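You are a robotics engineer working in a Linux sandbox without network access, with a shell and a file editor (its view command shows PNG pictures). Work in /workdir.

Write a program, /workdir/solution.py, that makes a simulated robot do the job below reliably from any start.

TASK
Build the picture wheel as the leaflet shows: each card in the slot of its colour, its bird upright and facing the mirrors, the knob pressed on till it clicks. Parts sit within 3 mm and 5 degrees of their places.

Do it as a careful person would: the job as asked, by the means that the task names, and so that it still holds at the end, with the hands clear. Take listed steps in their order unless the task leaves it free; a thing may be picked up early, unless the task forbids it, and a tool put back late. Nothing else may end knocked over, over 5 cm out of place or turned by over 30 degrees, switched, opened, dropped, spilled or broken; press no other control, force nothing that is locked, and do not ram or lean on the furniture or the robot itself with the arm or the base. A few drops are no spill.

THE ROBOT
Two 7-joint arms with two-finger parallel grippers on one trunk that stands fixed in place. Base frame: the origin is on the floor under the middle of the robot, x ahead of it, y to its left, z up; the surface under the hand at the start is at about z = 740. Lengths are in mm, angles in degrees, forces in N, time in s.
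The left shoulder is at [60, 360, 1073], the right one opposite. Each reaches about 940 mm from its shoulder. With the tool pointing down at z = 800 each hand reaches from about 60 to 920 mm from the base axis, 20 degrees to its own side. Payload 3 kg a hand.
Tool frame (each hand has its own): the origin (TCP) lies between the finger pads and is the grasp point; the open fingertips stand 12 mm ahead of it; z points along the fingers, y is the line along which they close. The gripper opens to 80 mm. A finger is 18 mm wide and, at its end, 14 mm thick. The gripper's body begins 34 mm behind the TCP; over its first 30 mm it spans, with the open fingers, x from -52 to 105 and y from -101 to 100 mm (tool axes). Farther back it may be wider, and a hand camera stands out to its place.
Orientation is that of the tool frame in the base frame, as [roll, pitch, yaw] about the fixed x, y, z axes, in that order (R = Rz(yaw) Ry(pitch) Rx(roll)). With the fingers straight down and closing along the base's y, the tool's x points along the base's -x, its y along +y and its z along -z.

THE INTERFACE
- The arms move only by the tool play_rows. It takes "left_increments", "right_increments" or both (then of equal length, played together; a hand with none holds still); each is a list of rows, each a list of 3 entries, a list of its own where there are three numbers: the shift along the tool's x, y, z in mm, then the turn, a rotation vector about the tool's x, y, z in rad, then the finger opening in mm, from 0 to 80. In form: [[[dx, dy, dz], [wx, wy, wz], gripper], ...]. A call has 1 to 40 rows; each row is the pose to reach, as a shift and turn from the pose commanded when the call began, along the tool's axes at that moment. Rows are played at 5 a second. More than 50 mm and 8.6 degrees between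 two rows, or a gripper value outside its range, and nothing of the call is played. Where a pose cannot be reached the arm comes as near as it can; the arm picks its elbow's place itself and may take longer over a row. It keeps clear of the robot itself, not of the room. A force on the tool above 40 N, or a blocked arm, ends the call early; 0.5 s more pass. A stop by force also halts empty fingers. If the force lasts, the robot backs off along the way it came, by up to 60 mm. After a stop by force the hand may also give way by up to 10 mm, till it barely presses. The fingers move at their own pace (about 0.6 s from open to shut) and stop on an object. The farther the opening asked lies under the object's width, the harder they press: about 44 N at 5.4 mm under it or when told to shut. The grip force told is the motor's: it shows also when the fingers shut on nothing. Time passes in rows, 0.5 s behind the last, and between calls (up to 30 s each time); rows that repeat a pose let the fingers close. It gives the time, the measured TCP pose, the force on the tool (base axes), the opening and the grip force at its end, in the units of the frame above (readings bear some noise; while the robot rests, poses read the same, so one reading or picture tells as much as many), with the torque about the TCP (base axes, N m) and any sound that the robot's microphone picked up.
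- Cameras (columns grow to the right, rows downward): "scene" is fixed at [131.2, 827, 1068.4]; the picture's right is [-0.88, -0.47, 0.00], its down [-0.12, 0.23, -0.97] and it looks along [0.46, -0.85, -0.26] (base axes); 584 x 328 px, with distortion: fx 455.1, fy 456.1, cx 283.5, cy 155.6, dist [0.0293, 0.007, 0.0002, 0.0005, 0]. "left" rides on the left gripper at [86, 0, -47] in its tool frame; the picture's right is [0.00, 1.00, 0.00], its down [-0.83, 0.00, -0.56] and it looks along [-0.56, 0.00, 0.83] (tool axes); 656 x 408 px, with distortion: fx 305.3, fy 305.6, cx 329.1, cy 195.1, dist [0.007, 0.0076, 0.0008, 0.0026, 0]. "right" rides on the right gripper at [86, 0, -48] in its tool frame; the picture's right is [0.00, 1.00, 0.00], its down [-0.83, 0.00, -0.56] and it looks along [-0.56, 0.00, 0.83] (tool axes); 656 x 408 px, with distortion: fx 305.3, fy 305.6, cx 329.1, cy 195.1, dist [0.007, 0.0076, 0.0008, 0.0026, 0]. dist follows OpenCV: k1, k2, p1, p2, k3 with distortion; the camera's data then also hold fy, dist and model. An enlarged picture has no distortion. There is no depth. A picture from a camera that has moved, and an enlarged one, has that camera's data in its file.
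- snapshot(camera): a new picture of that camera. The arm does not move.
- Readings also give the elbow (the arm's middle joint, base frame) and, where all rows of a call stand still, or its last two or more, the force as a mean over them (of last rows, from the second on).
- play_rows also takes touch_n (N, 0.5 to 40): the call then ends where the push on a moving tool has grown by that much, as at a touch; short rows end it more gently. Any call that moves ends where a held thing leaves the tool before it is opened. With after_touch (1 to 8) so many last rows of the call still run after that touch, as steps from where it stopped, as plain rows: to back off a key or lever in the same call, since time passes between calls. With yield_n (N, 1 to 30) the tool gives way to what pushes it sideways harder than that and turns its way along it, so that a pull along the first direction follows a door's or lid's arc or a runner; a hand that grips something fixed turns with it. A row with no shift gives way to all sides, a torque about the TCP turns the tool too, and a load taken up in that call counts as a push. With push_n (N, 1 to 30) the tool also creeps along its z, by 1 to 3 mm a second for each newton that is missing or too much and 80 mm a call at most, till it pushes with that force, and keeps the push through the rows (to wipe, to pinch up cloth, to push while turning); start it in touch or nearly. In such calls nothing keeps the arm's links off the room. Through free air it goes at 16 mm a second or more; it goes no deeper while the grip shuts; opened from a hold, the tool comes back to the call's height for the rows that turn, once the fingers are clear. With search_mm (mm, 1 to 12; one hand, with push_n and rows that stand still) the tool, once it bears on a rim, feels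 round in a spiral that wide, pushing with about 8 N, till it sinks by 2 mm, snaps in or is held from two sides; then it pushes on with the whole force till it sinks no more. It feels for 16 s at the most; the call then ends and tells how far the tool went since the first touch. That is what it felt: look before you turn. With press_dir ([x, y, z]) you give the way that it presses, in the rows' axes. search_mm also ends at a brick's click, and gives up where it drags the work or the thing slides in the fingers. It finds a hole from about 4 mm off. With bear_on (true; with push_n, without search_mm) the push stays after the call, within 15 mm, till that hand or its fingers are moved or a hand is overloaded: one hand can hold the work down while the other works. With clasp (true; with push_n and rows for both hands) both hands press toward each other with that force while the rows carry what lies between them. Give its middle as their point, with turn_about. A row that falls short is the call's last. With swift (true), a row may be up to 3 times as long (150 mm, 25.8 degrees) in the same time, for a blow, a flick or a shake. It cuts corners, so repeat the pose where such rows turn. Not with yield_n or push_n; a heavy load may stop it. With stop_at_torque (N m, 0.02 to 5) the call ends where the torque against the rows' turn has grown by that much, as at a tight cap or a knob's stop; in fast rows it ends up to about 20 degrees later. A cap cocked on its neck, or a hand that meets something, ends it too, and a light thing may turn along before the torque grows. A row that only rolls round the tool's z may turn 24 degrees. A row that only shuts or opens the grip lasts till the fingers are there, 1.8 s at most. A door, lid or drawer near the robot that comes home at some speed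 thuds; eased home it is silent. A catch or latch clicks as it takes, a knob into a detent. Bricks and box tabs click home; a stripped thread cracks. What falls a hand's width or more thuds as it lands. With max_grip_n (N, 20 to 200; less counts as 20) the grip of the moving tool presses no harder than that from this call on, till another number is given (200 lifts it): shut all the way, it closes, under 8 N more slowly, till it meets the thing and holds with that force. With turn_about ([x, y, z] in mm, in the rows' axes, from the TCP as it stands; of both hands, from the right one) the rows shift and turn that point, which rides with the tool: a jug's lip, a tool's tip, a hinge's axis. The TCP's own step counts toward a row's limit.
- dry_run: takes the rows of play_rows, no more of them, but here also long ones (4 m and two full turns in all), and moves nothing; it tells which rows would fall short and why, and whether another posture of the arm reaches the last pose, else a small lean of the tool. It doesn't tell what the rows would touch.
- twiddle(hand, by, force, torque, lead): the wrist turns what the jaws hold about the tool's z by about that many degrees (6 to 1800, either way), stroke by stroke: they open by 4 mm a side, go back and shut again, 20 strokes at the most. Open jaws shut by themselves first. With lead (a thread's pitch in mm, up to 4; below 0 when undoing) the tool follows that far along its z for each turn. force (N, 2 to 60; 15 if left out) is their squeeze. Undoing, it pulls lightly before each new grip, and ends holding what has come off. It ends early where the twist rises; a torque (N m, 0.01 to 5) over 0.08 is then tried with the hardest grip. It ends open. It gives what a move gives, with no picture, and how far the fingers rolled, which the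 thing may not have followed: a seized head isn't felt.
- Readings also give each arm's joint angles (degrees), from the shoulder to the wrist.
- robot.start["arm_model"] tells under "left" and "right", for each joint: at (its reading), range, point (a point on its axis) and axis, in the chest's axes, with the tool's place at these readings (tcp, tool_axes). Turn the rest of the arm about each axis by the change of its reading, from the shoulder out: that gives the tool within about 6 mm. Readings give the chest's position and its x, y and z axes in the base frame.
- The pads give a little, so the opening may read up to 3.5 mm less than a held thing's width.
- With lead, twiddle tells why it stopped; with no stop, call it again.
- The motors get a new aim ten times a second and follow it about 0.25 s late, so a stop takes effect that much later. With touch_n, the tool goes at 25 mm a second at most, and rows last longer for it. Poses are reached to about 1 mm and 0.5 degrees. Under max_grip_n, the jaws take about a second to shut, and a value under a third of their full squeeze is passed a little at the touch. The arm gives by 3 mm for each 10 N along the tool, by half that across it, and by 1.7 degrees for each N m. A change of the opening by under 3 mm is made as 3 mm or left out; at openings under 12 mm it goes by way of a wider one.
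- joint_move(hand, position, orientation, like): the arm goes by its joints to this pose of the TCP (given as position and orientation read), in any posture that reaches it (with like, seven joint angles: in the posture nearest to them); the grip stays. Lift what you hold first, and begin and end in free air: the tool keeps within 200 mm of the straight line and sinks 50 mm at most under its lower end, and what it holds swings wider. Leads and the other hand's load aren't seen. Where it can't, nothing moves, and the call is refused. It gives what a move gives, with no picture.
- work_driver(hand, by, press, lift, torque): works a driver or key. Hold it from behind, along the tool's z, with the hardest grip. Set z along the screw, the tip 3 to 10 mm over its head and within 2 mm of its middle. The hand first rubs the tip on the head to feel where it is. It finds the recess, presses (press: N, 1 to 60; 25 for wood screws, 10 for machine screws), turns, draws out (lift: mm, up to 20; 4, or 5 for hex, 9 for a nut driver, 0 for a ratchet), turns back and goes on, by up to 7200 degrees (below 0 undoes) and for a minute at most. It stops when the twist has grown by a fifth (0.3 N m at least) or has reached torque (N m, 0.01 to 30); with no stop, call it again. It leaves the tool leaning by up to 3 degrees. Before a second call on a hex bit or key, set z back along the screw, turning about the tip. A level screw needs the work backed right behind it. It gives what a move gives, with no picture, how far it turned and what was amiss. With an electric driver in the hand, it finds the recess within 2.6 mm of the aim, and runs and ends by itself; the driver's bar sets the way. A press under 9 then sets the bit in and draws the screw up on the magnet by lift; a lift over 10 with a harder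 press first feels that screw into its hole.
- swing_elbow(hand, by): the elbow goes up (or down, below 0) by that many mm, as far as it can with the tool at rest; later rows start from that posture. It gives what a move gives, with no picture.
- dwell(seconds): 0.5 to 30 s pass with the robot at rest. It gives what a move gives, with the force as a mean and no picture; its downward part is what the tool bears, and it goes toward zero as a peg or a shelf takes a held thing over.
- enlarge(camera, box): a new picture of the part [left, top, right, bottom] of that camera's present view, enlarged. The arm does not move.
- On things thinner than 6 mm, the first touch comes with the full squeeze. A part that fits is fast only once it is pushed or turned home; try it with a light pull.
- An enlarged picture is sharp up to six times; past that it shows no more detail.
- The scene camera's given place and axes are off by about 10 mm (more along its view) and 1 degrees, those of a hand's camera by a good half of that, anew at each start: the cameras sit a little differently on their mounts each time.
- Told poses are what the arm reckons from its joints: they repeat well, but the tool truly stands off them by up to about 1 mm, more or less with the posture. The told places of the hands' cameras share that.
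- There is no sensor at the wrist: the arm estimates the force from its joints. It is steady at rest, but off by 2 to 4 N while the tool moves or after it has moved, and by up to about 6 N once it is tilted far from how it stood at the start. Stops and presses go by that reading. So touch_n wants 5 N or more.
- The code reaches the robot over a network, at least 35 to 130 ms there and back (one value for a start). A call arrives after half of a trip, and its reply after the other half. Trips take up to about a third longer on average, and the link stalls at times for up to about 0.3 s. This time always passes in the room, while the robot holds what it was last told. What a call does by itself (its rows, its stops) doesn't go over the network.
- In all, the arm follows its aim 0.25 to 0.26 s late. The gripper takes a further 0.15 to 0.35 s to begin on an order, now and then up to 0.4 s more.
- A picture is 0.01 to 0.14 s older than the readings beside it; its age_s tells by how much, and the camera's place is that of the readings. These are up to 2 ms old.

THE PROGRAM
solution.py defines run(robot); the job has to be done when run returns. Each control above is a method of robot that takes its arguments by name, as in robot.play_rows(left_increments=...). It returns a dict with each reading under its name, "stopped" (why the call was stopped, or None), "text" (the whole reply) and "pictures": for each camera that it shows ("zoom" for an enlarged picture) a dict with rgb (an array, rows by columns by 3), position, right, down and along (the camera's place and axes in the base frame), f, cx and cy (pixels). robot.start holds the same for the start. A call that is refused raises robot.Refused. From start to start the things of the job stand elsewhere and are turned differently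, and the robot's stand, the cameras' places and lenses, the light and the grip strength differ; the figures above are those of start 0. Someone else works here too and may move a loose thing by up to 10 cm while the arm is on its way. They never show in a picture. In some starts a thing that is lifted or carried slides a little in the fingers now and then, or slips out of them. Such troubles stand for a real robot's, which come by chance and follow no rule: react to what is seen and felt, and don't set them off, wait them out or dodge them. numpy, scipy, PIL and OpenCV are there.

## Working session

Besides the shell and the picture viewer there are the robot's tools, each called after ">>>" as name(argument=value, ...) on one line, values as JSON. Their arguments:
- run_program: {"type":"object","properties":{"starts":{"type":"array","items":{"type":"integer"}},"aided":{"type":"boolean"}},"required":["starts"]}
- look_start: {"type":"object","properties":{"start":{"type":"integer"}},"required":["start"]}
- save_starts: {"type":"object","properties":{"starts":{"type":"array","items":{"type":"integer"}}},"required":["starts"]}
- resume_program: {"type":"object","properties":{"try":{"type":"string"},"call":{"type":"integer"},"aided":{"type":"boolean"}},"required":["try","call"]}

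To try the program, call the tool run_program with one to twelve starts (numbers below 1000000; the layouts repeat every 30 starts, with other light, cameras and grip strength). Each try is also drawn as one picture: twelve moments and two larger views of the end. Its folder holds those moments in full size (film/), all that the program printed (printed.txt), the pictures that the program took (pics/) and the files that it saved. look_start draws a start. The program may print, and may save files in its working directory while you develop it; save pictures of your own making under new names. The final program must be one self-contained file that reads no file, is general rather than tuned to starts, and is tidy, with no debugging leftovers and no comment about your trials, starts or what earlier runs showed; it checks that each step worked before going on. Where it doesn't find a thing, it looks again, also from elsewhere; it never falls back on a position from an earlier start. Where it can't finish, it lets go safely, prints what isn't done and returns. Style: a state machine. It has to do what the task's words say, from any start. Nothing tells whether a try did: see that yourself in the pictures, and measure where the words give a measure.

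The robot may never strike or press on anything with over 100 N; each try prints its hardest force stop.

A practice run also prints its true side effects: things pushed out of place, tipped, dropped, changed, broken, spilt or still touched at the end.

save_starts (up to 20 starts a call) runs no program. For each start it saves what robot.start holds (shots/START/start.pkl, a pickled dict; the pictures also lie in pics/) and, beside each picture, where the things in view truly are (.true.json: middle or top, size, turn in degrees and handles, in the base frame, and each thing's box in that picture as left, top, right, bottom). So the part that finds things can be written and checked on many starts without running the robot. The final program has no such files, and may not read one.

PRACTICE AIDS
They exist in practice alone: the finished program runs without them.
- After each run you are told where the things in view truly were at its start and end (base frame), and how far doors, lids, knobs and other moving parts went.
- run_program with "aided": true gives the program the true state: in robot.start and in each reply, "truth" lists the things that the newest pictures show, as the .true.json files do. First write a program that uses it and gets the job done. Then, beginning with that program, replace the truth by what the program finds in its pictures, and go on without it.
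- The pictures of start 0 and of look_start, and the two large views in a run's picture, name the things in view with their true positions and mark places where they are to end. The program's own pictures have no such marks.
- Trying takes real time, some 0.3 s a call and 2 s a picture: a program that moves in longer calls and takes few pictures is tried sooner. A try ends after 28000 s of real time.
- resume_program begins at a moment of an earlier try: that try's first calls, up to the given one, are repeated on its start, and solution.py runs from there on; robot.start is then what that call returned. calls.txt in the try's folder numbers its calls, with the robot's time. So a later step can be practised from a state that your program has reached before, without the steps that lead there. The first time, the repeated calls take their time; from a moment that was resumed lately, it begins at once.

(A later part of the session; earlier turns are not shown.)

```bash
cd /workdir && ls runs | tail -5 && wc -l src/*.py && cat dev/build.py
```

```text
050_start416
050_start418
050_start419
050_start420
050_start421
    96 src/a_head.py
    82 src/b_models.py
   124 src/c_parts.py
   255 src/d_fit.py
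   168 src/e_find.py
   238 src/f_hand.py
   189 src/g_scene.py
   814 src/h_job.py
  1966 total
"""build.py [final] [RUN@CALL[@state] ...] [extra.py]"""
import sys,glob,re,pickle,base64
s=''.join(open(f).read() if i==0 else '\n'+open(f).read() for i,f in enumerate(sorted(glob.glob('/workdir/src/*.py'))))
s=re.sub(r'\n{4,}','\n\n\n',s).rstrip()+'\n'
if 'final' not in sys.argv: s+=open('/workdir/dev/hooks.py').read()
def resume_text(run,call,state=None):
    snap=[x for x in pickle.load(open(f'/workdir/runs/{run}/snaps.pkl','rb')) if x[0]==call and state in (None,x[1])][-1]
    L=pickle.load(open(f'/workdir/runs/{run}/rec.pkl','rb'))
    last=[{k:v for k,v in e[2].items() if k.startswith(('left_','right_'))} for e in L[:call+1] if isinstance(e[2],dict) and 'left_position' in e[2]][-1]
    print('resume at',snap[:2])
    clock=[e[2]['clock'] for e in L[:call+1] if isinstance(e[2],dict) and 'clock' in e[2]][-1]
    return '\nimport base64\n_RESUMES.append(_pk.loads(base64.b64decode(%r)))\n'%base64.b64encode(pickle.dumps((snap,last,clock)))
if __name__=='__main__':
    A=sys.argv[1:]
    for a in A:
        if '@' in a:
            f=a.split('@'); s+=resume_text(f[0],int(f[1]),f[2] if len(f)>2 else None)
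    for a in A:
        if a.endswith('.py'): s+=open(a).read()
    open('/workdir/solution.py','w').write(s); compile(s,'solution.py','exec'); print(len(s.split('\n')),'lines')
```

```bash
cd /workdir && cat src/h_job.py
```

```text
# ---------------------------------------------------------------- the job

ORDER = ("bearing", "platter", "drum") + COLOURS + ("knob",)
# Places from which the table is searched (y mirrored for the right hand), and the views that calibrate a camera.
LOOKOUTS = ((640, 240), (520, 0), (450, 400), (760, 420), (760, 60), (400, 180))
ALL_ROUND = ((-45, 0, 270), (0, -15, 270), (50, 20, 280), (90, 40, 330), (135, -5, 260), (190, -20, 270))
# Ways in which the knob's hole may face, in the tool frame, for one handing over to make it face down.
EASY_HOLES = [turn(axis, by) @ -Z for axis in (X, -X, -Y) for by in range(0, 61, 10)]
MOST_LEAN = 24.0  # how far a tool may lean while it puts a part on
UNFIT = 45.0  # the cost of a hold with which a part cannot be put on
HEADROOM = 133.0  # hand and load travel this high over the table
MEETING = np.array([480.0, 0.0, 250.0])  # where a part changes hands, z over the table
MOST_TRIES = 10  # for each part


class Job:
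    """The state machine. Each state is a method that returns the next one, or None at the end.

    The usual way:       survey, then for each part next_step, locate, grasp, consider, aim, insert, check;
                         turn_wheel where a slot is out of reach, press for the knob, review before and
                         after the knob, and at last finish and report.
    From consider:       inspect_card, inspect_knob, hand_over or set_down, till the part is held the right way.
    From check:          push_down, press or grasp, where the part does not sit right.
    After any Trouble:   recover, or give_up once a part has used up its tries.
    """

    def __init__(self, robot):
        readings = [robot.start]
        self.left, self.right = Hand(robot, "left", readings), Hand(robot, "right", readings)
        self.scene, self.state = Scene(), self.survey
        self.name, self.hand, self.other = "foot", self.right, self.left  # the part in work, its hand, the free hand
        self.order, self.tries = list(ORDER), dict.fromkeys(("foot",) + ORDER, 0)
        self.calibrated = self.wheel_lost = False
        self.hole_seen = False  # the knob's pose tells where its hole is
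        self.in_doubt = False  # the card in the fingers may lie any way round
        self.on_wheel = False  # the part may have been left on the wheel
        self.reviewed, self.rechecked, self.sought = set(), set(), set()
        self.views = []  # the pictures in which a thing was measured last
        self.blocked = []  # grasps on whose way the fingers met something
        self.missed = None  # where the last look before a grasp did not find the part

    def run(self):
        while self.state is not None:
            try:
                self.state = self.state()
            except Trouble as trouble:
                print(f"{self.name}: {trouble}")
                self.tries[self.name] += 1
                over = self.tries[self.name] - MOST_TRIES
                self.state = self.recover if over < 0 else self.give_up if over < 2 else self.report

    def spend_try(self, state):
        """Counts a try for the part in work, and leads on to a state unless the tries are used up."""
        self.tries[self.name] += 1
        return state if self.tries[self.name] < MOST_TRIES else self.give_up

    # ------------------------------------------------------------ getting about

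    def partner(self, hand):
        return self.left if hand is self.right else self.right

    def room(self, hand, poses, partner=True):
        """How far the hand, at these poses, stays from the leaflet and the other hand."""
        tall = [self.partner(hand).body()] * partner + [self.scene.leaflet] * (self.scene.leaflet is not None)
        points = np.vstack([cloud(body.shapes, body.pose) for body in tall] + [np.zeros((1, 3))])
        shapes = hand.shapes()
        return min(clearance(shapes, at, points) for at in poses)

    def raised(self, hand, at):
        return shifted(at, Z * max(0.0, self.scene.table + HEADROOM - lowest(hand.shapes(), at)))

    def travel(self, hand, target, within=5.0):
        """Up, over all that stands on the table, and down again; the other hand makes way."""
        if gap(hand.tool, target) < 12 and twist(hand.tool, target) < 8:
            return hand.reach(target, within=within)
        aloft = shifted(self.raised(hand, pose(hand.tool[:3, 3] - Z * 50, tool_axes(yaw_of(hand.tool)))), Z * 50)
        if hand.elbow_astray() and self.room(hand, [aloft]) > 35 and hand.strain(aloft) == 0:
            hand.move(self.raised(hand, hand.tool), aloft)
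            hand.raise_elbow(aloft)
        start, end, partner = self.raised(hand, hand.tool), self.raised(hand, target), self.partner(hand)
        crossing = hand.side * (end[1, 3] - partner.tool[1, 3]) < 120 and not partner.part
        if crossing or self.room(hand, [end]) < min(12 if partner.part else 25, self.room(hand, [end], False)):
            self.park(partner)
        wanted, ways = min(20, self.room(hand, [start, end]) - 2), []
        for detour in (0, 60, -60, 120, 200):
            aside = (-detour, 0.3 * abs(detour) * hand.side, 0.3 * detour)
            via = self.raised(hand, shifted(hand.midway(start, end), aside))
            on_way = hand.between(start, via, (0.35, 0.7, 1)) + hand.between(via, end, (0.3, 0.65))
            strain = max(map(hand.strain, on_way)) - max(hand.strain(start), hand.strain(end))
            ways.append((max(0, wanted - self.room(hand, on_way)) + 0.2 * max(0, strain - 10), via))
            if ways[-1][0] == 0:
                break
        return hand.reach(start, min(ways, key=first)[1], end, target, within=within)

    def park(self, hand):
        self.travel(hand, pose((450, 480 * hand.side, self.scene.table + 300), tool_axes(0)), within=40)

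    def vantages(self, hand, point, yaws, distance=240, pitch=-3, thing=None):
        """Poses that look at a point from these yaws (mirrored for the left hand), those with a free view first."""
        bodies, found = self.scene.bodies(but=thing) if thing else [], []
        for yaw in yaws:
            ways = []
            for nearer, tilt in ((0, 0), (40, 0), (30, -18), (0, 18), (50, -32)):
                at = self.raised(hand, hand.vantage(point, distance - nearer, -hand.side * yaw, pitch + tilt))
                if hand.strain(at) < 25 and self.room(hand, [at], False) > 15:
                    hidden = not unhidden((at @ hand.eye)[:3, 3], point[None], bodies)[0]
                    ways.append((2 * hidden + 2 * (hand.strain(at) > 0) + (self.room(hand, [at]) < 30), at))
                    if ways[-1][0] == 0:
                        break
            found += sorted(ways, key=first)[:1]
        return [at for _, at in sorted(found, key=first)]

    def look_from(self, hand, at, point, radius):
        self.travel(hand, at, within=30)
        return hand.look(point, radius, [self.partner(hand).body()])

    def view_of(self, hand, point, radius, yaws, distance=240, pitch=-3):
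        """A picture of a point from the first of these yaws that has room."""
        for at in self.vantages(hand, point, yaws, distance, pitch)[:1]:
            return self.look_from(hand, at, point if radius else None, radius)
        raise Trouble("there is no room to look")

    def take_post(self, yaw=90):
        """Brings the free hand to where it sees the wheel from the side."""
        other, tip = self.other, carry(self.scene.at["foot"], Z * TIP_HEIGHT)
        posts = [other.vantage(tip, distance, -yaw * other.side, 40) for distance in (360, 400, 440)]
        if min(gap(other.tool, post) for post in posts) > 20:
            post = max(posts, key=lambda each: min(30, self.room(other, [self.raised(other, each)])))
            self.travel(other, post, within=30)

    def watch(self, point, radius, yaw=90):
        self.take_post(yaw)
        return self.other.look(point, radius, [self.hand.body()])

    # ------------------------------------------------------------ finding things

    def measure(self, hand, name, rough, or_nearby=True):
        """Looks at a thing from several sides and notes its pose; tells whether it is there."""
        point = middle_of(name, rough)
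        yaws = (-8, 46, 120, -45, 180) if name in COLOURS else (0, 75, 130, -45, 180)
        extent = EXTENT["platter" if name == "foot" and "platter" in self.scene.built else name]
        poses = []
        for at in self.vantages(hand, point, yaws, 240 + 40 * (extent > 60), thing=name):
            if all(angle((at @ hand.eye)[:3, 2], (other @ hand.eye)[:3, 2]) > 21 for other in poses):
                poses.append(at)
        count = 2 if self.missed is None else 3
        self.views = [self.look_from(hand, at, point, extent + 14) for at in poses[:count]]
        if not self.views:
            return False
        body = self.scene.identify(self.views, name, rough, 12)
        # Wood may pass for a fallen card, so a poor fit of one counts only once the search has been in vain.
        choosy = name in COLOURS and HOLDER not in body.shapes and name not in self.sought
        if body.quality > (0.75 if choosy else GOOD):
            self.scene.at[name] = body.pose
            return True
        nearby = self.scene.sightings(self.views[0], name, fallen=True) if or_nearby else []
        return any(seen.quality > GOOD and self.measure(hand, name, seen.pose, False) for seen in nearby[:1])

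    def overlook(self, hand, point):
        return self.view_of(hand, point, None, (0, 40, 90, 140), 440, -12)

    def find(self, hand, name):
        """Measures a thing where it was seen last, or else looks all over the table for it."""
        last = self.scene.at.get(name)
        if last is not None and self.measure(hand, name, last):
            return
        if name != "foot":
            self.scene.at.pop(name, None)
        for x, y in ([] if last is None else [last[:2, 3] * (1, hand.side)]) + list(LOOKOUTS):
            yaws = np.roll((0, 40, 90, 140), -self.tries[name])
            for at in self.vantages(hand, np.array([x, y * hand.side, self.scene.table]), yaws, 440, -12)[:1]:
                self.travel(hand, at, within=30)
                seen = []
                for view in hand.scan(name in COLOURS, [self.partner(hand).body()]):
                    seen += [body for body in self.scene.sightings(view, name, fallen=True)
                             if hand.side * body.place[1] > -260]
                    if any(body.quality > 0.7 for body in seen):
                        break
                likeliest = sorted(seen, key=lambda body: -body.quality)[:2]
                if any(self.measure(hand, name, body.pose) for body in likeliest):
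                    return
        self.sought.add(name)
        raise Trouble(f"the {name} is nowhere to be seen")

    def note_cards(self, view):
        """Notes the cards that a wide view shows, so that the hand keeps clear of them."""
        for colour in COLOURS:
            if colour not in self.scene.built:
                seen = self.scene.sightings(view, colour)
                if seen and seen[0].quality > GOOD:
                    self.scene.at[colour] = seen[0].pose

    # ------------------------------------------------------------ states: getting to know the table

    def survey(self):
        """Looks over the table with both hands, calibrates their cameras, and notes where things are."""
        scene = self.scene
        overviews = {}
        for hand in (self.left, self.right):
            hand.mount.reset()
            overviews[hand] = self.overlook(hand, np.array([640, 240 * hand.side, scene.table]))
        scene.leaflet = find_leaflet(overviews.values(), scene.table)
        scene.at.pop("foot", None)
        seen = [body for view in overviews.values() for body in scene.sightings(view, "foot")]
        if seen:
            scene.at["foot"] = max(seen, key=lambda body: body.quality).pose
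        self.calibrate(self.right)
        reference = scene.at["foot"]
        self.calibrate(self.left)
        if gap(reference, scene.at["foot"]) > 5:
            raise Trouble("the two hands do not see the foot in the same place")
        self.left.mount.offset = reference[:3, 3] - scene.at["foot"][:3, 3]
        scene.at["foot"], scene.table = reference, reference[2, 3]
        scene.leaflet = find_leaflet(overviews.values(), scene.table)
        for hand, name in ((self.left, "platter"), (self.left, "bearing"), (self.right, "drum"), (self.right, "knob")):
            for body in scene.sightings(overviews[hand], name)[:1]:
                scene.at[name] = body.pose
        self.note_cards(overviews[self.right])
        self.calibrated = True
        return self.next_step

    def calibrate(self, hand):
        """Finds how the camera sits on the hand, from views of the foot from all round."""
        self.park(self.partner(hand))
        if "foot" not in self.scene.at:
            self.find(hand, "foot")
        point = middle_of("foot", self.scene.at["foot"])
        views = []
        for yaw, pitch, distance in ALL_ROUND:
            at = self.raised(hand, hand.vantage(point, distance, -hand.side * yaw, pitch))
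            if self.room(hand, [at]) > 25 and hand.strain(at) < 10:
                views.append(self.look_from(hand, at, point, EXTENT["foot"] + 15))
        foot = Body(MODELS["foot"], self.scene.at["foot"], (15, 15, 6, 0.1, 0.1, 0))
        for reach in (30, 4, 1.5):
            fit(views, [foot], reach, self.scene.bodies(but="foot"), loose=0.3, calibrate=hand.mount)
        if foot.quality < 0.75 or len(views) < 4:
            raise Trouble(f"the {hand.name} camera could not be calibrated")
        self.scene.at["foot"] = foot.pose

    def next_step(self):
        """Picks the first part that is not on the wheel yet, and the hand for it."""
        scene = self.scene
        undone = [name for name in self.order if name not in scene.built]
        stage = undone[0] if undone else "end"
        self.hand, self.other = (self.left, self.right) if stage in ("bearing", "platter") else (self.right, self.left)
        if stage in ("knob", "end") and stage not in self.reviewed:
            self.reviewed.add(stage)
            return self.review
        if not undone:
            return self.finish
        self.name = stage
        if self.other.side * (self.other.tool[1, 3] - scene.at["foot"][1, 3]) < 200:
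            self.park(self.other)
        if self.on_wheel:
            return self.check
        if stage in COLOURS and not self.serves(bearing_of(-scene.seat(stage)[:3, 0])):
            return self.turn_wheel
        return self.locate

    # ------------------------------------------------------------ states: taking a part

    def locate(self):
        """Finds the part and measures how it stands."""
        scene, name = self.scene, self.name
        if name == "drum":
            cards = [scene.at[colour][:3, 3] for colour in COLOURS if colour in scene.at]
            if 0 < len(cards) < len(COLOURS):
                point = np.median(cards, axis=0)
< truncated lines 270-528 >
...   self.hand, self.other = taker, giver
        giver.let_go()
        giver.move(giver.tool @ pose(-Z * 95))
        return self.consider

    def free_spot(self, radius):
        """A place on the bare table with nothing round it."""
        hand, scene = self.hand, self.scene
        point = scene.at["foot"][:3, 3] + Y * hand.side * 230
        view = self.overlook(hand, point)
        bare, _, places = from_above(view, stain("table", view.rgb), scene.table, 3.0)
        space = 3.0 * cv2.distanceTransform((cv2.blur(bare, (3, 3)) > 0.7).astype(np.uint8), cv2.DIST_L2, 5)
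        score = np.minimum(space, radius) - 0.03 * np.linalg.norm(places - point, axis=-1)
        score -= np.maximum(0, 200 - hand.side * (places[..., 1] - scene.at["foot"][1, 3]))
        score -= np.maximum(0, np.abs(places[..., 0] - 540) - 170)
        return places[np.unravel_index(np.argmax(score), score.shape)]

    def set_down(self):
        """Puts the part on the bare table."""
        name, hand, scene = self.name, self.hand, self.scene
        spot = self.free_spot(EXTENT[name] + 50)
        axes = tool_axes(-70 * hand.side)
        if name != "knob":
            ways = (axes @ hand.hold[:3, :3]).T
            axes = align(max([*ways, *-ways], key=Z.dot), Z) @ axes
        tool = pose(spot - axes @ hand.hold[:3, 3], axes)
        tool = shifted(tool, Z * (scene.table - lowest(hand.shapes(), tool)))
        self.travel(hand, shifted(tool, Z * 15))
        hand.lower(shifted(tool, -Z * 1.0), touch=6, step=2.5)
        scene.at[name] = hand.load
        hand.let_go()
        return self.locate

    # ------------------------------------------------------------ states: putting a part on

    def mounting_pose(self, hand, hold):
        """The pose of a tool that holds the part at its seat."""
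        name, seat = self.name, self.scene.seat(self.name)
        if name == "platter":
            seat = pose(seat[:3, 3], turn(Z, self.first_slot()))
        turns = (0,) if name in COLOURS + ("platter",) else range(0, 360, 45)
        tools = [seat @ pose(axes=turn(Z, by)) @ inverse(hold) for by in turns]
        return min(tools, key=lambda tool: 0.05 * abs(wrap(yaw_of(tool))) + 9 * hand.strain(shifted(tool, Z * 60)))

    def entry(self):
        """How far above its seat the part begins to go on."""
        return SLOT_DEPTH if self.name in COLOURS else TIP_HEIGHT + UNDERSIDE.get(self.name, 0) - SEAT[self.name]

    def aim(self):
        """Holds the part over its place, and measures both together with the two cameras."""
        name, hand, scene = self.name, self.hand, self.scene
        for _ in range(3):
            self.travel(hand, self.raised(hand, shifted(self.mounting_pose(hand, hand.hold), Z * (self.entry() + 8))))
            middle = middle_of(name, hand.load)
            if name in COLOURS:
                point, radius = (middle + scene.seat(name)[:3, 3]) / 2 + Z * 10, 80
            else:
                height, radius = (95, 100) if name == "platter" else (120, 70)
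                point = carry(scene.at["foot"], Z * height)
            own = hand.look(middle if name == "platter" else point, radius if name in COLOURS else EXTENT[name] + 25)
            views = [own, self.watch(point, radius)]
            if name == "platter":
                views.append(self.watch(point, radius, 140 if scene.at["foot"][0, 3] < 520 else 45))
            if self.refit_load(views, scene.wheel(1.2)) < 4:
                return self.insert
        raise Trouble(f"the {name} does not keep still over its place")

    def insert(self):
        """Lowers the part onto its seat, feeling for the way in if it meets a rim, and lets go."""
        name, hand, scene = self.name, self.hand, self.scene
        seated = self.mounting_pose(hand, hand.hold)
        hover = shifted(seated, Z * (self.entry() + 3))
        floor = carry(scene.at["foot"], Z * (TIP_HEIGHT - 29))[2]
        goal = shifted(seated, Z * (-0.7 if name in COLOURS else max(0.0, floor - seated[2, 3])))
        self.on_wheel = True
        self.rechecked.clear()
        if gap(hand.tool, hover) > 15 and hand.lower(shifted(hover, Z * 5), step=5) > 3:
            raise Trouble(f"something is in the way of the {name}")
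        hand.settle(hover)
        hand.clicked = self.other.clicked = False
        allowed = 4.5 if name == "knob" else 3.5
        short = hand.lower(goal, step=2 if name in COLOURS else 3)
        if short > allowed and (name not in COLOURS or self.tries[name] > 0):
            hand.feel_in(9)
        # A part that binds on the spindle would lift the foot with it; it is left there, to be pushed down.
        if hand.tool[2, 3] - goal[2, 3] > allowed and not scene.is_threaded(name, hand.load):
            hand.move(shifted(hover, Z * 8), step=3)
            self.in_doubt = self.tries[name] > 0
            raise Trouble(f"the {name} did not go in")
        hand.let_go()
        return self.press if name == "knob" and not hand.clicked else self.check

    def press(self):
        """Presses the knob home with the tips of the shut fingers."""
        hand = self.hand
        top = pose(carry(self.scene.seat("knob"), Z * 24), tool_axes(yaw_of(hand.tool)))
        self.travel(hand, shifted(top, Z * 25))
        hand.grip(1, 20)
        hand.settle(shifted(top, Z * 8), within=0.7)
        hand.lower(top, step=2)
        for force in (14, 22, 30):
            if not hand.clicked:
                hand.stay(10, push_n=force)
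        if not hand.clicked:
            hand.move(shifted(hand.tool, -Z * 12), step=1, touch_n=7)
        hand.move(shifted(top, Z * 25), step=8)
        return self.check

    def push_down(self):
        """Pushes bearing or platter home where it has caught on the spindle, from aslant, a finger on each side."""
        name, hand, scene = self.name, self.hand, self.scene
        top = carry(scene.seat(name), Z * MODELS[name][0].points[:, 2].max())
        high_side = -25 * scene.at[name][:3, 2] * (1, 1, 0)
        homes = [pose(top + high_side, tool_axes(yaw, -53)) @ pose((8.3, 0, -13.6)) for yaw in range(0, 360, 15)]
        points = scene.obstacles(but=name)

        def awkwardness(at):
            back = at @ pose(-Z * 60)
            tightness = max(0, 15 - clearance(PALM, at, points)) + max(0, 30 - self.room(hand, [back], partner=False))
            across_tilt = abs(high_side @ np.cross(at[:3, 1], Z))  # the fingers level it only along their own line
            return hand.strain(at) + hand.strain(back) + abs(hand.roll(at)) / 50 + tightness + 7 * across_tilt

        home = min(homes, key=awkwardness)
        above = shifted(home, Z * (gap(scene.at[name], scene.seat(name)) + 7))
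        hand.opening = 15.0
        self.travel(hand, above @ pose(-Z * APPROACH))
        hand.settle(above @ pose(-Z * (APPROACH - 10)), within=0.7)
        if hand.lower(above) < 3:
            hand.lower(shifted(home, -Z * 6), touch=20, step=2)
        hand.move(hand.tool @ pose((0, 0, -45)), step=10)
        return self.check

    def check(self):
        """Measures with both cameras whether the part sits in its place."""
        name, hand, scene = self.name, self.hand, self.scene
        point = middle_of(name, scene.seat(name))
        yaw = -hand.side * bearing_of(-scene.seat(name)[:3, 0])
        yaws = (0, 50, 130)
        if name in COLOURS:
            yaws = sorted((yaw + 45, yaw - 45, yaw + 135, yaw - 135), key=lambda each: abs(wrap(each - 70)) > 100)
        radius = EXTENT[name] + (25 if name != "platter" else 8)
        views = [self.view_of(hand, point, radius, yaws, 240, 5), self.watch(point, radius)]
        last_seen = scene.at.pop(name, scene.seat(name))
        part = scene.seated_fit(views, name)
        self.on_wheel = False
        if name == "knob" and part.quality > GOOD and not (hand.clicked or self.other.clicked):
            self.tries[name] += 1
            proud = gap(part.pose, scene.seat(name)) > 1.2
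            if self.tries[name] < MOST_TRIES and (proud or self.tries[name] < 3):
                return self.press
        if not scene.is_seated(name, part):
            if part.quality < GOOD:
                scene.at[name] = last_seen
                raise Trouble(f"the {name} is not in its place on the wheel")
            print(f"{name}: it does not sit right")
            scene.at[name] = part.pose
            if name == "knob":
                return self.spend_try(self.press)
            return self.spend_try(self.push_down if scene.is_threaded(name, part.pose) else self.grasp)
        if name == "platter":
            scene.at["foot"] = pose(scene.at["foot"][:3, 3], turn(Z, bearing_of(part.pose[:3, 0])))
        scene.set_built(scene.built + [name])
        return self.next_step

    # ------------------------------------------------------------ states: the wheel as a whole

    def serves(self, azimuth, margin=0):
        """Whether the right hand can put a card into a slot that lies this way from the spindle."""
        slots = [pose(self.scene.at["foot"][:3, 3], turn(Z, azimuth + off)) @ self.scene.on_foot("red")
                 for off in (-margin, margin)]
        tools = [slot @ pose(Z * (GRIPS["red"][0] + up), tool_axes(-90)) for slot in slots for up in (0, 85)]
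        return abs(wrap(azimuth + 15)) < 115 - margin and max(map(self.right.strain, tools)) == 0

    def first_slot(self):
        """The way that a slot should lie from the spindle, for the hand to serve it and up to three after it."""
        def run(azimuth):
            return np.cumprod([self.serves(azimuth - 45 * k, 8) for k in range(4)]).sum()
        return max(np.arange(67.5, -125, -7.5), key=run)

    def twist_drum(self, by, back):
        """Takes the drum by its collar, turns it, and turns it back by a little."""
        top = carry(self.scene.at["foot"], Z * (SEAT["drum"] + 66))
        hand = min((self.right, self.left), key=lambda each: each.strain(pose(top, tool_axes(-80 * each.side))))
        collar = pose(top, tool_axes(-80 * hand.side - by / 2))
        hand.opening = 40.0
        self.travel(hand, shifted(collar, Z * 25))
        hand.settle(shifted(collar, Z * 20), within=0.7)
        if hand.lower(collar) > 2.5:
            raise Trouble("the fingers met something on their way to the drum's collar")
        hand.grip(0, 20)
        start = hand.tool
        hand.move(*[pose(start[:3, 3], turn(Z, each) @ start[:3, :3]) for each in (by / 2, by, by - back)], rest=1)
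        hand.let_go()

    def turn_wheel(self):
        """Brings the next slot round to where the hand can serve it and the three after it."""
        scene = self.scene
        self.find(self.right, "foot")
        by = wrap(self.first_slot() - bearing_of(-scene.seat(self.name)[:3, 0]) - 10) + 10
        self.twist_drum(by + 4 * np.sign(by), 4 * np.sign(by))
        scene.at["foot"] = scene.at["foot"] @ pose(axes=turn(Z, by))
        self.find(self.right, "foot")
        if not self.serves(bearing_of(-scene.seat(self.name)[:3, 0])):
            raise Trouble("the wheel did not come round")
        return self.next_step

    def straighten(self, colour):
        """Sets a card that leans in its slot upright, by a pinch at its top."""
        tools = [self.scene.seat(colour) @ pose(Z * 55, tool_axes(yaw)) for yaw in (90, -90)]
        hand, tool = min(itertools.product((self.right, self.left), tools),
                         key=lambda way: way[0].strain(way[1]) + way[0].side + abs(way[0].roll(way[1])) / 100)
        hand.opening = 22.0
        self.travel(hand, shifted(tool, Z * 20))
        hand.settle(shifted(tool, Z * 14))
        if hand.lower(tool, step=3) > 2.5:
            raise Trouble(f"the fingers met something on their way to the {colour} card")
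        hand.grip(0, 20)
        hand.let_go()

    def review(self):
        """Looks over all that is built; what is amiss is put right or done again."""
        scene = self.scene
        point = carry(scene.at["foot"], Z * 75)
        poses = self.vantages(self.right, point, (170, 80, -10, 35, 125), 280, 0)
        views = [self.look_from(self.right, at, point, 95) for at in poses[:3]]
        views.append(self.watch(point, 85))
        self.wheel_lost = fit(views, [scene.wheel(1.5)], 4, scene.bodies(but="foot"), loose=0.6).quality < GOOD
        if self.wheel_lost:
            self.reviewed.clear()
            raise Trouble("the wheel is not where it was")
        mends = []
        for name in [each for each in scene.built if each not in ("bearing", "platter")]:
            part = scene.seated_fit(views, name)
            skew = wrap(bearing_of(part.pose[:3, 0]) - bearing_of(scene.seat(name)[:3, 0]), 45)
            if not scene.is_seated(name, part) and name not in self.rechecked:
                print(f"{name}: it needs a closer look")
                self.rechecked.add(name)
                scene.set_built([each for each in scene.built if each != name])
                self.on_wheel = True
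                self.tries[name] += 1
                self.reviewed.clear()
                return self.next_step if self.tries[name] < MOST_TRIES else self.give_up
            if name in COLOURS and angle(part.pose[:3, 2], Z) > 3:
                mends.append((name, self.straighten, (name,)))
            elif name == "drum" and abs(skew) > 2.6 and "knob" not in scene.built:
                mends.append((name, self.twist_drum, (-skew, 0)))
        mends = [mend for mend in mends if self.tries[mend[0]] < MOST_TRIES - 2]
        for name, mend, arguments in mends:
            self.tries[name] += 1
            mend(*arguments)
        return self.review if mends else self.next_step

    # ------------------------------------------------------------ states: when it goes wrong, and the end

    def recover(self):
        """Frees the fingers, finds the wheel again if it has moved, and goes on from what is held."""
        hand, scene = self.hand, self.scene
        if not self.calibrated:
            return self.survey
        if not hand.part and hand.opening == 0:
            if self.name not in scene.at and self.name not in scene.built:
                scene.at[self.name] = pose(hand.tool[:3, 3] * (1, 1, 0) + Z * (scene.table + BOARD))
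                self.on_wheel = np.linalg.norm((hand.tool - scene.at["foot"])[:2, 3]) < 110
            hand.let_go()
        if self.wheel_lost:
            self.park(hand)
            self.find(self.other, "foot")
            self.wheel_lost = False
        return self.consider if hand.part else self.next_step

    def give_up(self):
        if self.hand.part:
            self.set_down()
        return self.finish

    def finish(self):
        for hand in (self.right, self.left):
            self.park(hand)
        return self.report

    def report(self):
        undone = [name for name in ORDER if name not in self.scene.built]
        print("Not done: " + ", ".join(undone) if undone else "The picture wheel is built.")


def run(robot):
    Job(robot).run()
```

```bash
cd /workdir && sed -n 268,532p src/h_job.py
```

```text
            if 0 < len(cards) < len(COLOURS):
                point = np.median(cards, axis=0)
                self.note_cards(self.view_of(self.hand, point, 150, (0, 30, -30, 60), 340))
        self.find(self.hand, name)
        if name == "knob":
            self.seek_hole()
        return self.grasp

    def note_hole(self, view, centre):
        """Turns the knob's pose to where a view shows its hole, if it does."""
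        way, plainness = find_hole(view, centre)
        if plainness > 0.4:
            self.scene.at["knob"], self.hole_seen = pose(centre, align(-Z, way)), True
        return plainness > 0.4

    def seek_hole(self):
        """Looks round the knob for its hole, which stays unseen if it faces the table."""
        centre = self.scene.at["knob"][:3, 3]
        if any(self.note_hole(view, centre) for view in self.views) or self.hole_seen:
            return
        for at in self.vantages(self.hand, centre, (190, 110, 30, -50), 260, 18, "knob"):
            view = self.look_from(self.hand, at, centre, EXTENT["knob"])
            ball = fit([view], [Body(MODELS["knob"], pose(centre), (1, 1, 1, 0, 0, 0))], 3)
            if self.note_hole(view, ball.place):
                return

    def onward(self, hand, hold):
        """How poorly a way of holding the part serves to put it on; from UNFIT on it has to change hands."""
        if by_edges(self.name, hold):
            square = abs(hold[2, 0] * hold[1, 1]) > 0.99 and middle_of(self.name, hold)[0] < 0
            return UNFIT + 15 + 10 * hold[0, 2] + 30 * (not square)
        if lean(hold) > MOST_LEAN + 8:
            return UNFIT + (180 - lean(hold)) / 4 + 10 * hold[0, 2] + inverse(hold)[2, 3] / 10
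        tool = self.mounting_pose(hand, hold)
        slant = lean(hold) * (1.4 if self.name in COLOURS else 0.5)
        return slant + 2 * hand.strain(shifted(tool, Z * 60)) + 20 * (abs(hand.roll(tool)) > 130)

    def grasps(self, hand):
        """Poses of the tool on the part, each with how poorly it serves the step that follows."""
        at = self.scene.at[self.name]
        if self.name != "knob":
            yield from ((at @ grip, self.onward(hand, inverse(grip))) for grip in grips(self.name)
                        if lean(at @ grip) < 62)
            return
        for yaw, pitch in itertools.product(range(0, 360, 5), (0, -15, -30, 12)):
            axes = tool_axes(yaw, pitch)
            if self.hole_seen:
                hole = axes.T @ -at[:3, 2]
                cost = min(1.4 * angle(hole, Z), 10 + 1.4 * angle(hole, max(EASY_HOLES, key=hole.dot)), 34) / 3
            else:
                cost = abs(pitch) / 5
            yield pose(at[:3, 3], axes) @ pose(-Z * (GRIPS["knob"][0] - 2 + abs(pitch) / 15)), cost + abs(pitch) / 15

    def best_grasp(self, hand, nadir):
        """The grasp that is least awkward and keeps clearest of all else, and its cost."""
        name, scene = self.name, self.scene
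        points, best = scene.obstacles(but=name), (np.inf, None)
        for tool, cost in self.grasps(hand):
            width, opening = span(name, inverse(tool) @ scene.at[name])
            jaws = fingers(round(opening))
            cost += abs(hand.roll(tool)) / 100 + 2 * hand.strain(tool) + max(0, lean(tool) - 30) / 2
            cost += 40 * sum(gap(tool, at) < 10 and abs(wrap(yaw_of(tool) - yaw_of(at), 180)) < 25
                             for at in self.blocked)
            cost += 10 * max(0, scene.table + (-1 if name in COLOURS else 1) - lowest(jaws, tool))
            cost += 2 * max(0, scene.table + 19 - lowest(PALM, tool))
            if cost < best[0] and nadir is not None:
                cost += 150 * clutter(nadir, tool, width / 2 + 3, opening / 2 + 16, scene.table)
            if cost < best[0]:
                room = min(clearance(jaws + PALM, tool @ pose(-Z * up), points) for up in (0, APPROACH))
                cost += 3 * max(0, 8 - room) if room > -1 else np.inf
            best = min(best, (cost, tool), key=first)
        return best

    def take(self, hand, hold, standoff):
        """Has a last look at the part, and shuts the fingers on it so that it lies in them at hold."""
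        name, scene, partner = self.name, self.scene, self.partner(hand)
        width, hand.opening = span(name, hold)
        self.travel(hand, scene.at[name] @ inverse(hold) @ pose(-Z * standoff))
        view = hand.look(middle_of(name, scene.at[name]), EXTENT[name] + 6, [partner.body()])
        if name == "knob":
            slack = (1, 1, 1, 0, 0, 0) if partner.part else (2, 2, 1.5, 0, 0, 0)
        elif partner.part or angle(scene.at[name][:3, 2], Z) > 20:
            slack = (1, 1, 1, 0.5, 0.5, 0.5)
        else:
            slack = (2, 0.2, 0.2, 0.2, 0.5, 0.5) if name in COLOURS else (2, 2, 0.5, 0.5, 0.5, 0.5)
        part = fit([view], [Body(scene.shapes(name), scene.at[name], slack)], 4, scene.bodies(but=name))
        least = GOOD * (0.5 if name in COLOURS else 0.8)
        if part.quality < least or gap(part.pose, scene.at[name]) > (4 if partner.part else 3):
            part.pose = scene.at[name]
            # A part that is found in the same place once more is only hard to see from this close.
            if self.missed is None or gap(self.missed, part.pose) > 1.5:
                self.missed = part.pose
                raise Trouble(f"the {name} is not where it was")
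        tool = part.pose @ inverse(hold)
        hand.settle(tool @ pose(-Z * (APPROACH - 10)), within=0.7)
        # For the edges of a card that lies flat, the fingertips go down till they touch what it lies on.
        step, allowed, force = (1.5, 8, 20) if by_edges(name, hold) else (3, 2.5, GRIPS[name][1])
        if hand.lower(tool, step=step) > allowed:
            self.blocked.append(tool)
            raise Trouble(f"the fingers met something on their way to the {name}")
        hand.grip(0, force)
        if not max(1.0, width - 5) < hand.width < width + 2.5:
            raise Trouble(f"the fingers did not close on the {name}")
        hand.part, hand.hold, hand.hold_width, self.missed = name, hold, hand.width, None
        del scene.at[name]

    def grasp(self):
        """Takes the part, with the free hand if that does much better, and lifts it."""
        name, scene, nadir = self.name, self.scene, None
        at = scene.at[name]
        if name in ("bearing", "knob"):
            nadir = self.view_of(self.hand, at[:3, 3], 45, (75, 120, 10, 170), 240, -30)
        cost, tool = self.best_grasp(self.hand, nadir)
        if cost > UNFIT:
            rival = self.best_grasp(self.other, nadir)
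            if rival[0] < cost - 10:
                self.hand, self.other, tool = self.other, self.hand, rival[1]
        if tool is None:
            if name in COLOURS:  # there may be room once the other cards have left their holders
                self.order.remove(name)
                self.order.insert(-1, name)
            raise Trouble(f"there is no way to take the {name}")
        if name in COLOURS:
            self.in_doubt = self.tries[name] > 0 or angle(at[:3, 2], Z) > 12
            if not self.in_doubt:
                scene.holders[name] = at
        self.take(self.hand, inverse(tool) @ at, APPROACH)
        self.hand.move(shifted(self.hand.tool, Z * 25), step=8)
        return self.consider

    # ------------------------------------------------------------ states: a part in the hand

    def refit_load(self, views, wheel=None):
        """Measures how the part lies in the fingers, and the wheel with it; tells how far either moved."""
        name, hand, scene = self.name, self.hand, self.scene
        slack = (4, 4, 4, 0, 0, 0) if name == "knob" else (3, 3, 4, 3, 3, 1.5)
        if name in COLOURS:
            slack = (np.array([(4, 0.7, 4), (0.7, 8, 0.7)]) @ np.abs(hand.hold[:3, :3])).ravel()
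        among, parts = scene.bodies(but="foot") if wheel is not None else scene.bodies(), []
        for slide in (0, 7, 14):
            parts.append(Body(MODELS[name], shifted(hand.load, slide * hand.tool[:3, 2]), slack))
            for reach in (6, 4):
                fit(views, parts[-1:] + [wheel] * (wheel is not None), reach, among,
                    loose=[0.1] + [1.0] * (len(views) - 1), rounds=5)
            if parts[-1].quality > 0.7:
                break
        part = max(parts, key=lambda body: body.quality)
        if part.quality < GOOD:
            raise Trouble(f"the {name} does not lie in the fingers as it should")
        moved = gap(part.pose, hand.load)
        hand.hold = inverse(hand.tool) @ part.pose
        if wheel is not None:
            self.wheel_lost = wheel.quality < GOOD
            if self.wheel_lost:
                raise Trouble("the wheel is not where it was")
            moved = max(moved, gap(wheel.pose, scene.at["foot"]))
            scene.at["foot"] = wheel.pose
        return moved

    def consider(self):
        """Goes on to put the part on, if it is known to lie in the fingers the right way round."""
        if self.name == "knob":
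            return self.inspect_knob
        if by_edges(self.name, self.hand.hold) and self.best_meeting() is None:
            return self.spend_try(self.set_down)
        if self.name in COLOURS and self.in_doubt:
            return self.inspect_card
        return self.aim if self.onward(self.hand, self.hand.hold) < UNFIT else self.spend_try(self.hand_over)

    def show(self, yaw, pitch):
        """Holds the part out beside the wheel, and looks at it with both cameras."""
        hand, radius = self.hand, EXTENT[self.name] + 5
        x, y, z = carry(self.scene.at["foot"], Z * 200)
        self.travel(hand, pose((np.clip(x, 460, 600), y + 150 * hand.side, z), tool_axes(-yaw * hand.side, pitch)))
        point = middle_of(self.name, hand.load)
        return [hand.look(point, radius), self.watch(point, radius)]

    def inspect_card(self):
        """Finds which way round a card lies in the fingers, from a view of its picture."""
        hand = self.hand
        for yaw, pitch in ((90, 65),) if by_edges(self.name, hand.hold) else ((20, 0), (160, 0)):
            views = self.show(yaw, pitch)
            card = self.scene.recognise(views, self.name, self.scene.turned(self.name, hand.load), 14, (0.1, 1.5))
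            slant = min(angle(card.pose[:3, 0], view.place - middle_of(self.name, card.pose)) for view in views)
            if card.quality > GOOD and slant < 76:
                hand.hold, self.in_doubt = inverse(hand.tool) @ card.pose, False
                self.refit_load(views)
                return self.consider
        print(f"{self.name}: its picture does not show")
        return self.spend_try(self.set_down)

    def inspect_knob(self):
        """Finds the hole of the knob in the fingers; unless it can face down, the other hand takes over."""
        hand = self.hand
        if self.hole_seen and lean(hand.hold) > 2 * MOST_LEAN:
            return self.spend_try(self.hand_over)
        self.hole_seen = False
        for pitch in (65, 0):
            views = self.show(90, pitch)
            self.refit_load(views)
            if any(self.note_hole(view, hand.load[:3, 3]) for view in views[::-1]):
                hand.hold = inverse(hand.tool) @ self.scene.at.pop("knob")
                return self.aim if lean(hand.hold) < MOST_LEAN else self.spend_try(self.hand_over)
        return self.spend_try(self.hand_over)

    def takeovers(self):
        """Poses of the free hand on the part, in the frame of the hand that has it, each with its cost."""
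        hold, steps = self.hand.hold, range(-60, 61, 10)
        if self.name != "knob":
            yield from ((hold @ grip, self.onward(self.other, inverse(grip))) for grip in grips(self.name)
                        if not by_edges(self.name, inverse(grip)))
            return
        for about_y, about_x, spin in itertools.product(steps, steps, (90, -90)):
            axes = turn(Y, about_y) @ turn(X, 180 + about_x) @ turn(Z, spin)
            off = angle(axes[:, 2], -hold[:3, 2])
            cost = self.hole_seen * (off / 2 if off < MOST_LEAN - 4 else 35 - off / 10)
            yield pose(hold[:3, 3], axes) @ pose(-Z * GRIPS["knob"][0]), cost + np.hypot(about_y, about_x) / 15

    def best_meeting(self):
        """Where the giving tool goes, and the other one in its frame, for both to hold the part; or None."""
        giver, taker = self.hand, self.other
        tips, palm = cloud(fingers(giver.width), pose()), cloud(PALM, pose())
        best, least = None, np.inf
        for grasp, cost in sorted(self.takeovers(), key=lambda each: each[1]):
            if cost >= least:
                break
            jaws = fingers(round(span(self.name, inverse(grasp) @ giver.hold)[1]))
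            on_way = [grasp @ pose(-Z * back) for back in (0, 12, 25)]
            if any(min(clearance(jaws, at, tips) + 5, clearance(jaws + PALM, at, palm), clearance(PALM, at, tips)) < 6
                   for at in on_way):
                continue
            level = align(Z - grasp[:3, 2], Y * taker.side)
            for spin in range(0, 360, 15):
                axes = turn(Y, spin) @ level
                tool = pose(MEETING + Z * self.scene.table - axes @ giver.hold[:3, 3], axes)
                total = cost
                for hand, at in ((giver, tool), (taker, tool @ grasp)):
                    total += hand.strain(at) + max(0, abs(hand.roll(at) - 47 * hand.side) - 70) / 4
                    total += max(0, angle(at[:3, 2], -Z) - 70) / 10
                if total < least:
                    best, least = (tool, grasp), total
        return best

    def hand_over(self):
        """Passes the part to the other hand, in which it lies another way round."""
        name, giver, taker = self.name, self.hand, self.other
        meeting = self.best_meeting()
        if meeting is None:
            return self.set_down
        tool, grasp = meeting
        hold = inverse(grasp) @ giver.hold
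        self.travel(giver, tool)
        self.refit_load([giver.look(middle_of(name, giver.load), EXTENT[name] + 6)])
        self.scene.at[name] = giver.load
        try:
            self.take(taker, hold, 2 * APPROACH)
        except Trouble:
            self.scene.at.pop(name)
            taker.let_go()
            raise
        self.hand, self.other = taker, giver
        giver.let_go()
        giver.move(giver.tool @ pose(-Z * 95))
        return self.consider
```

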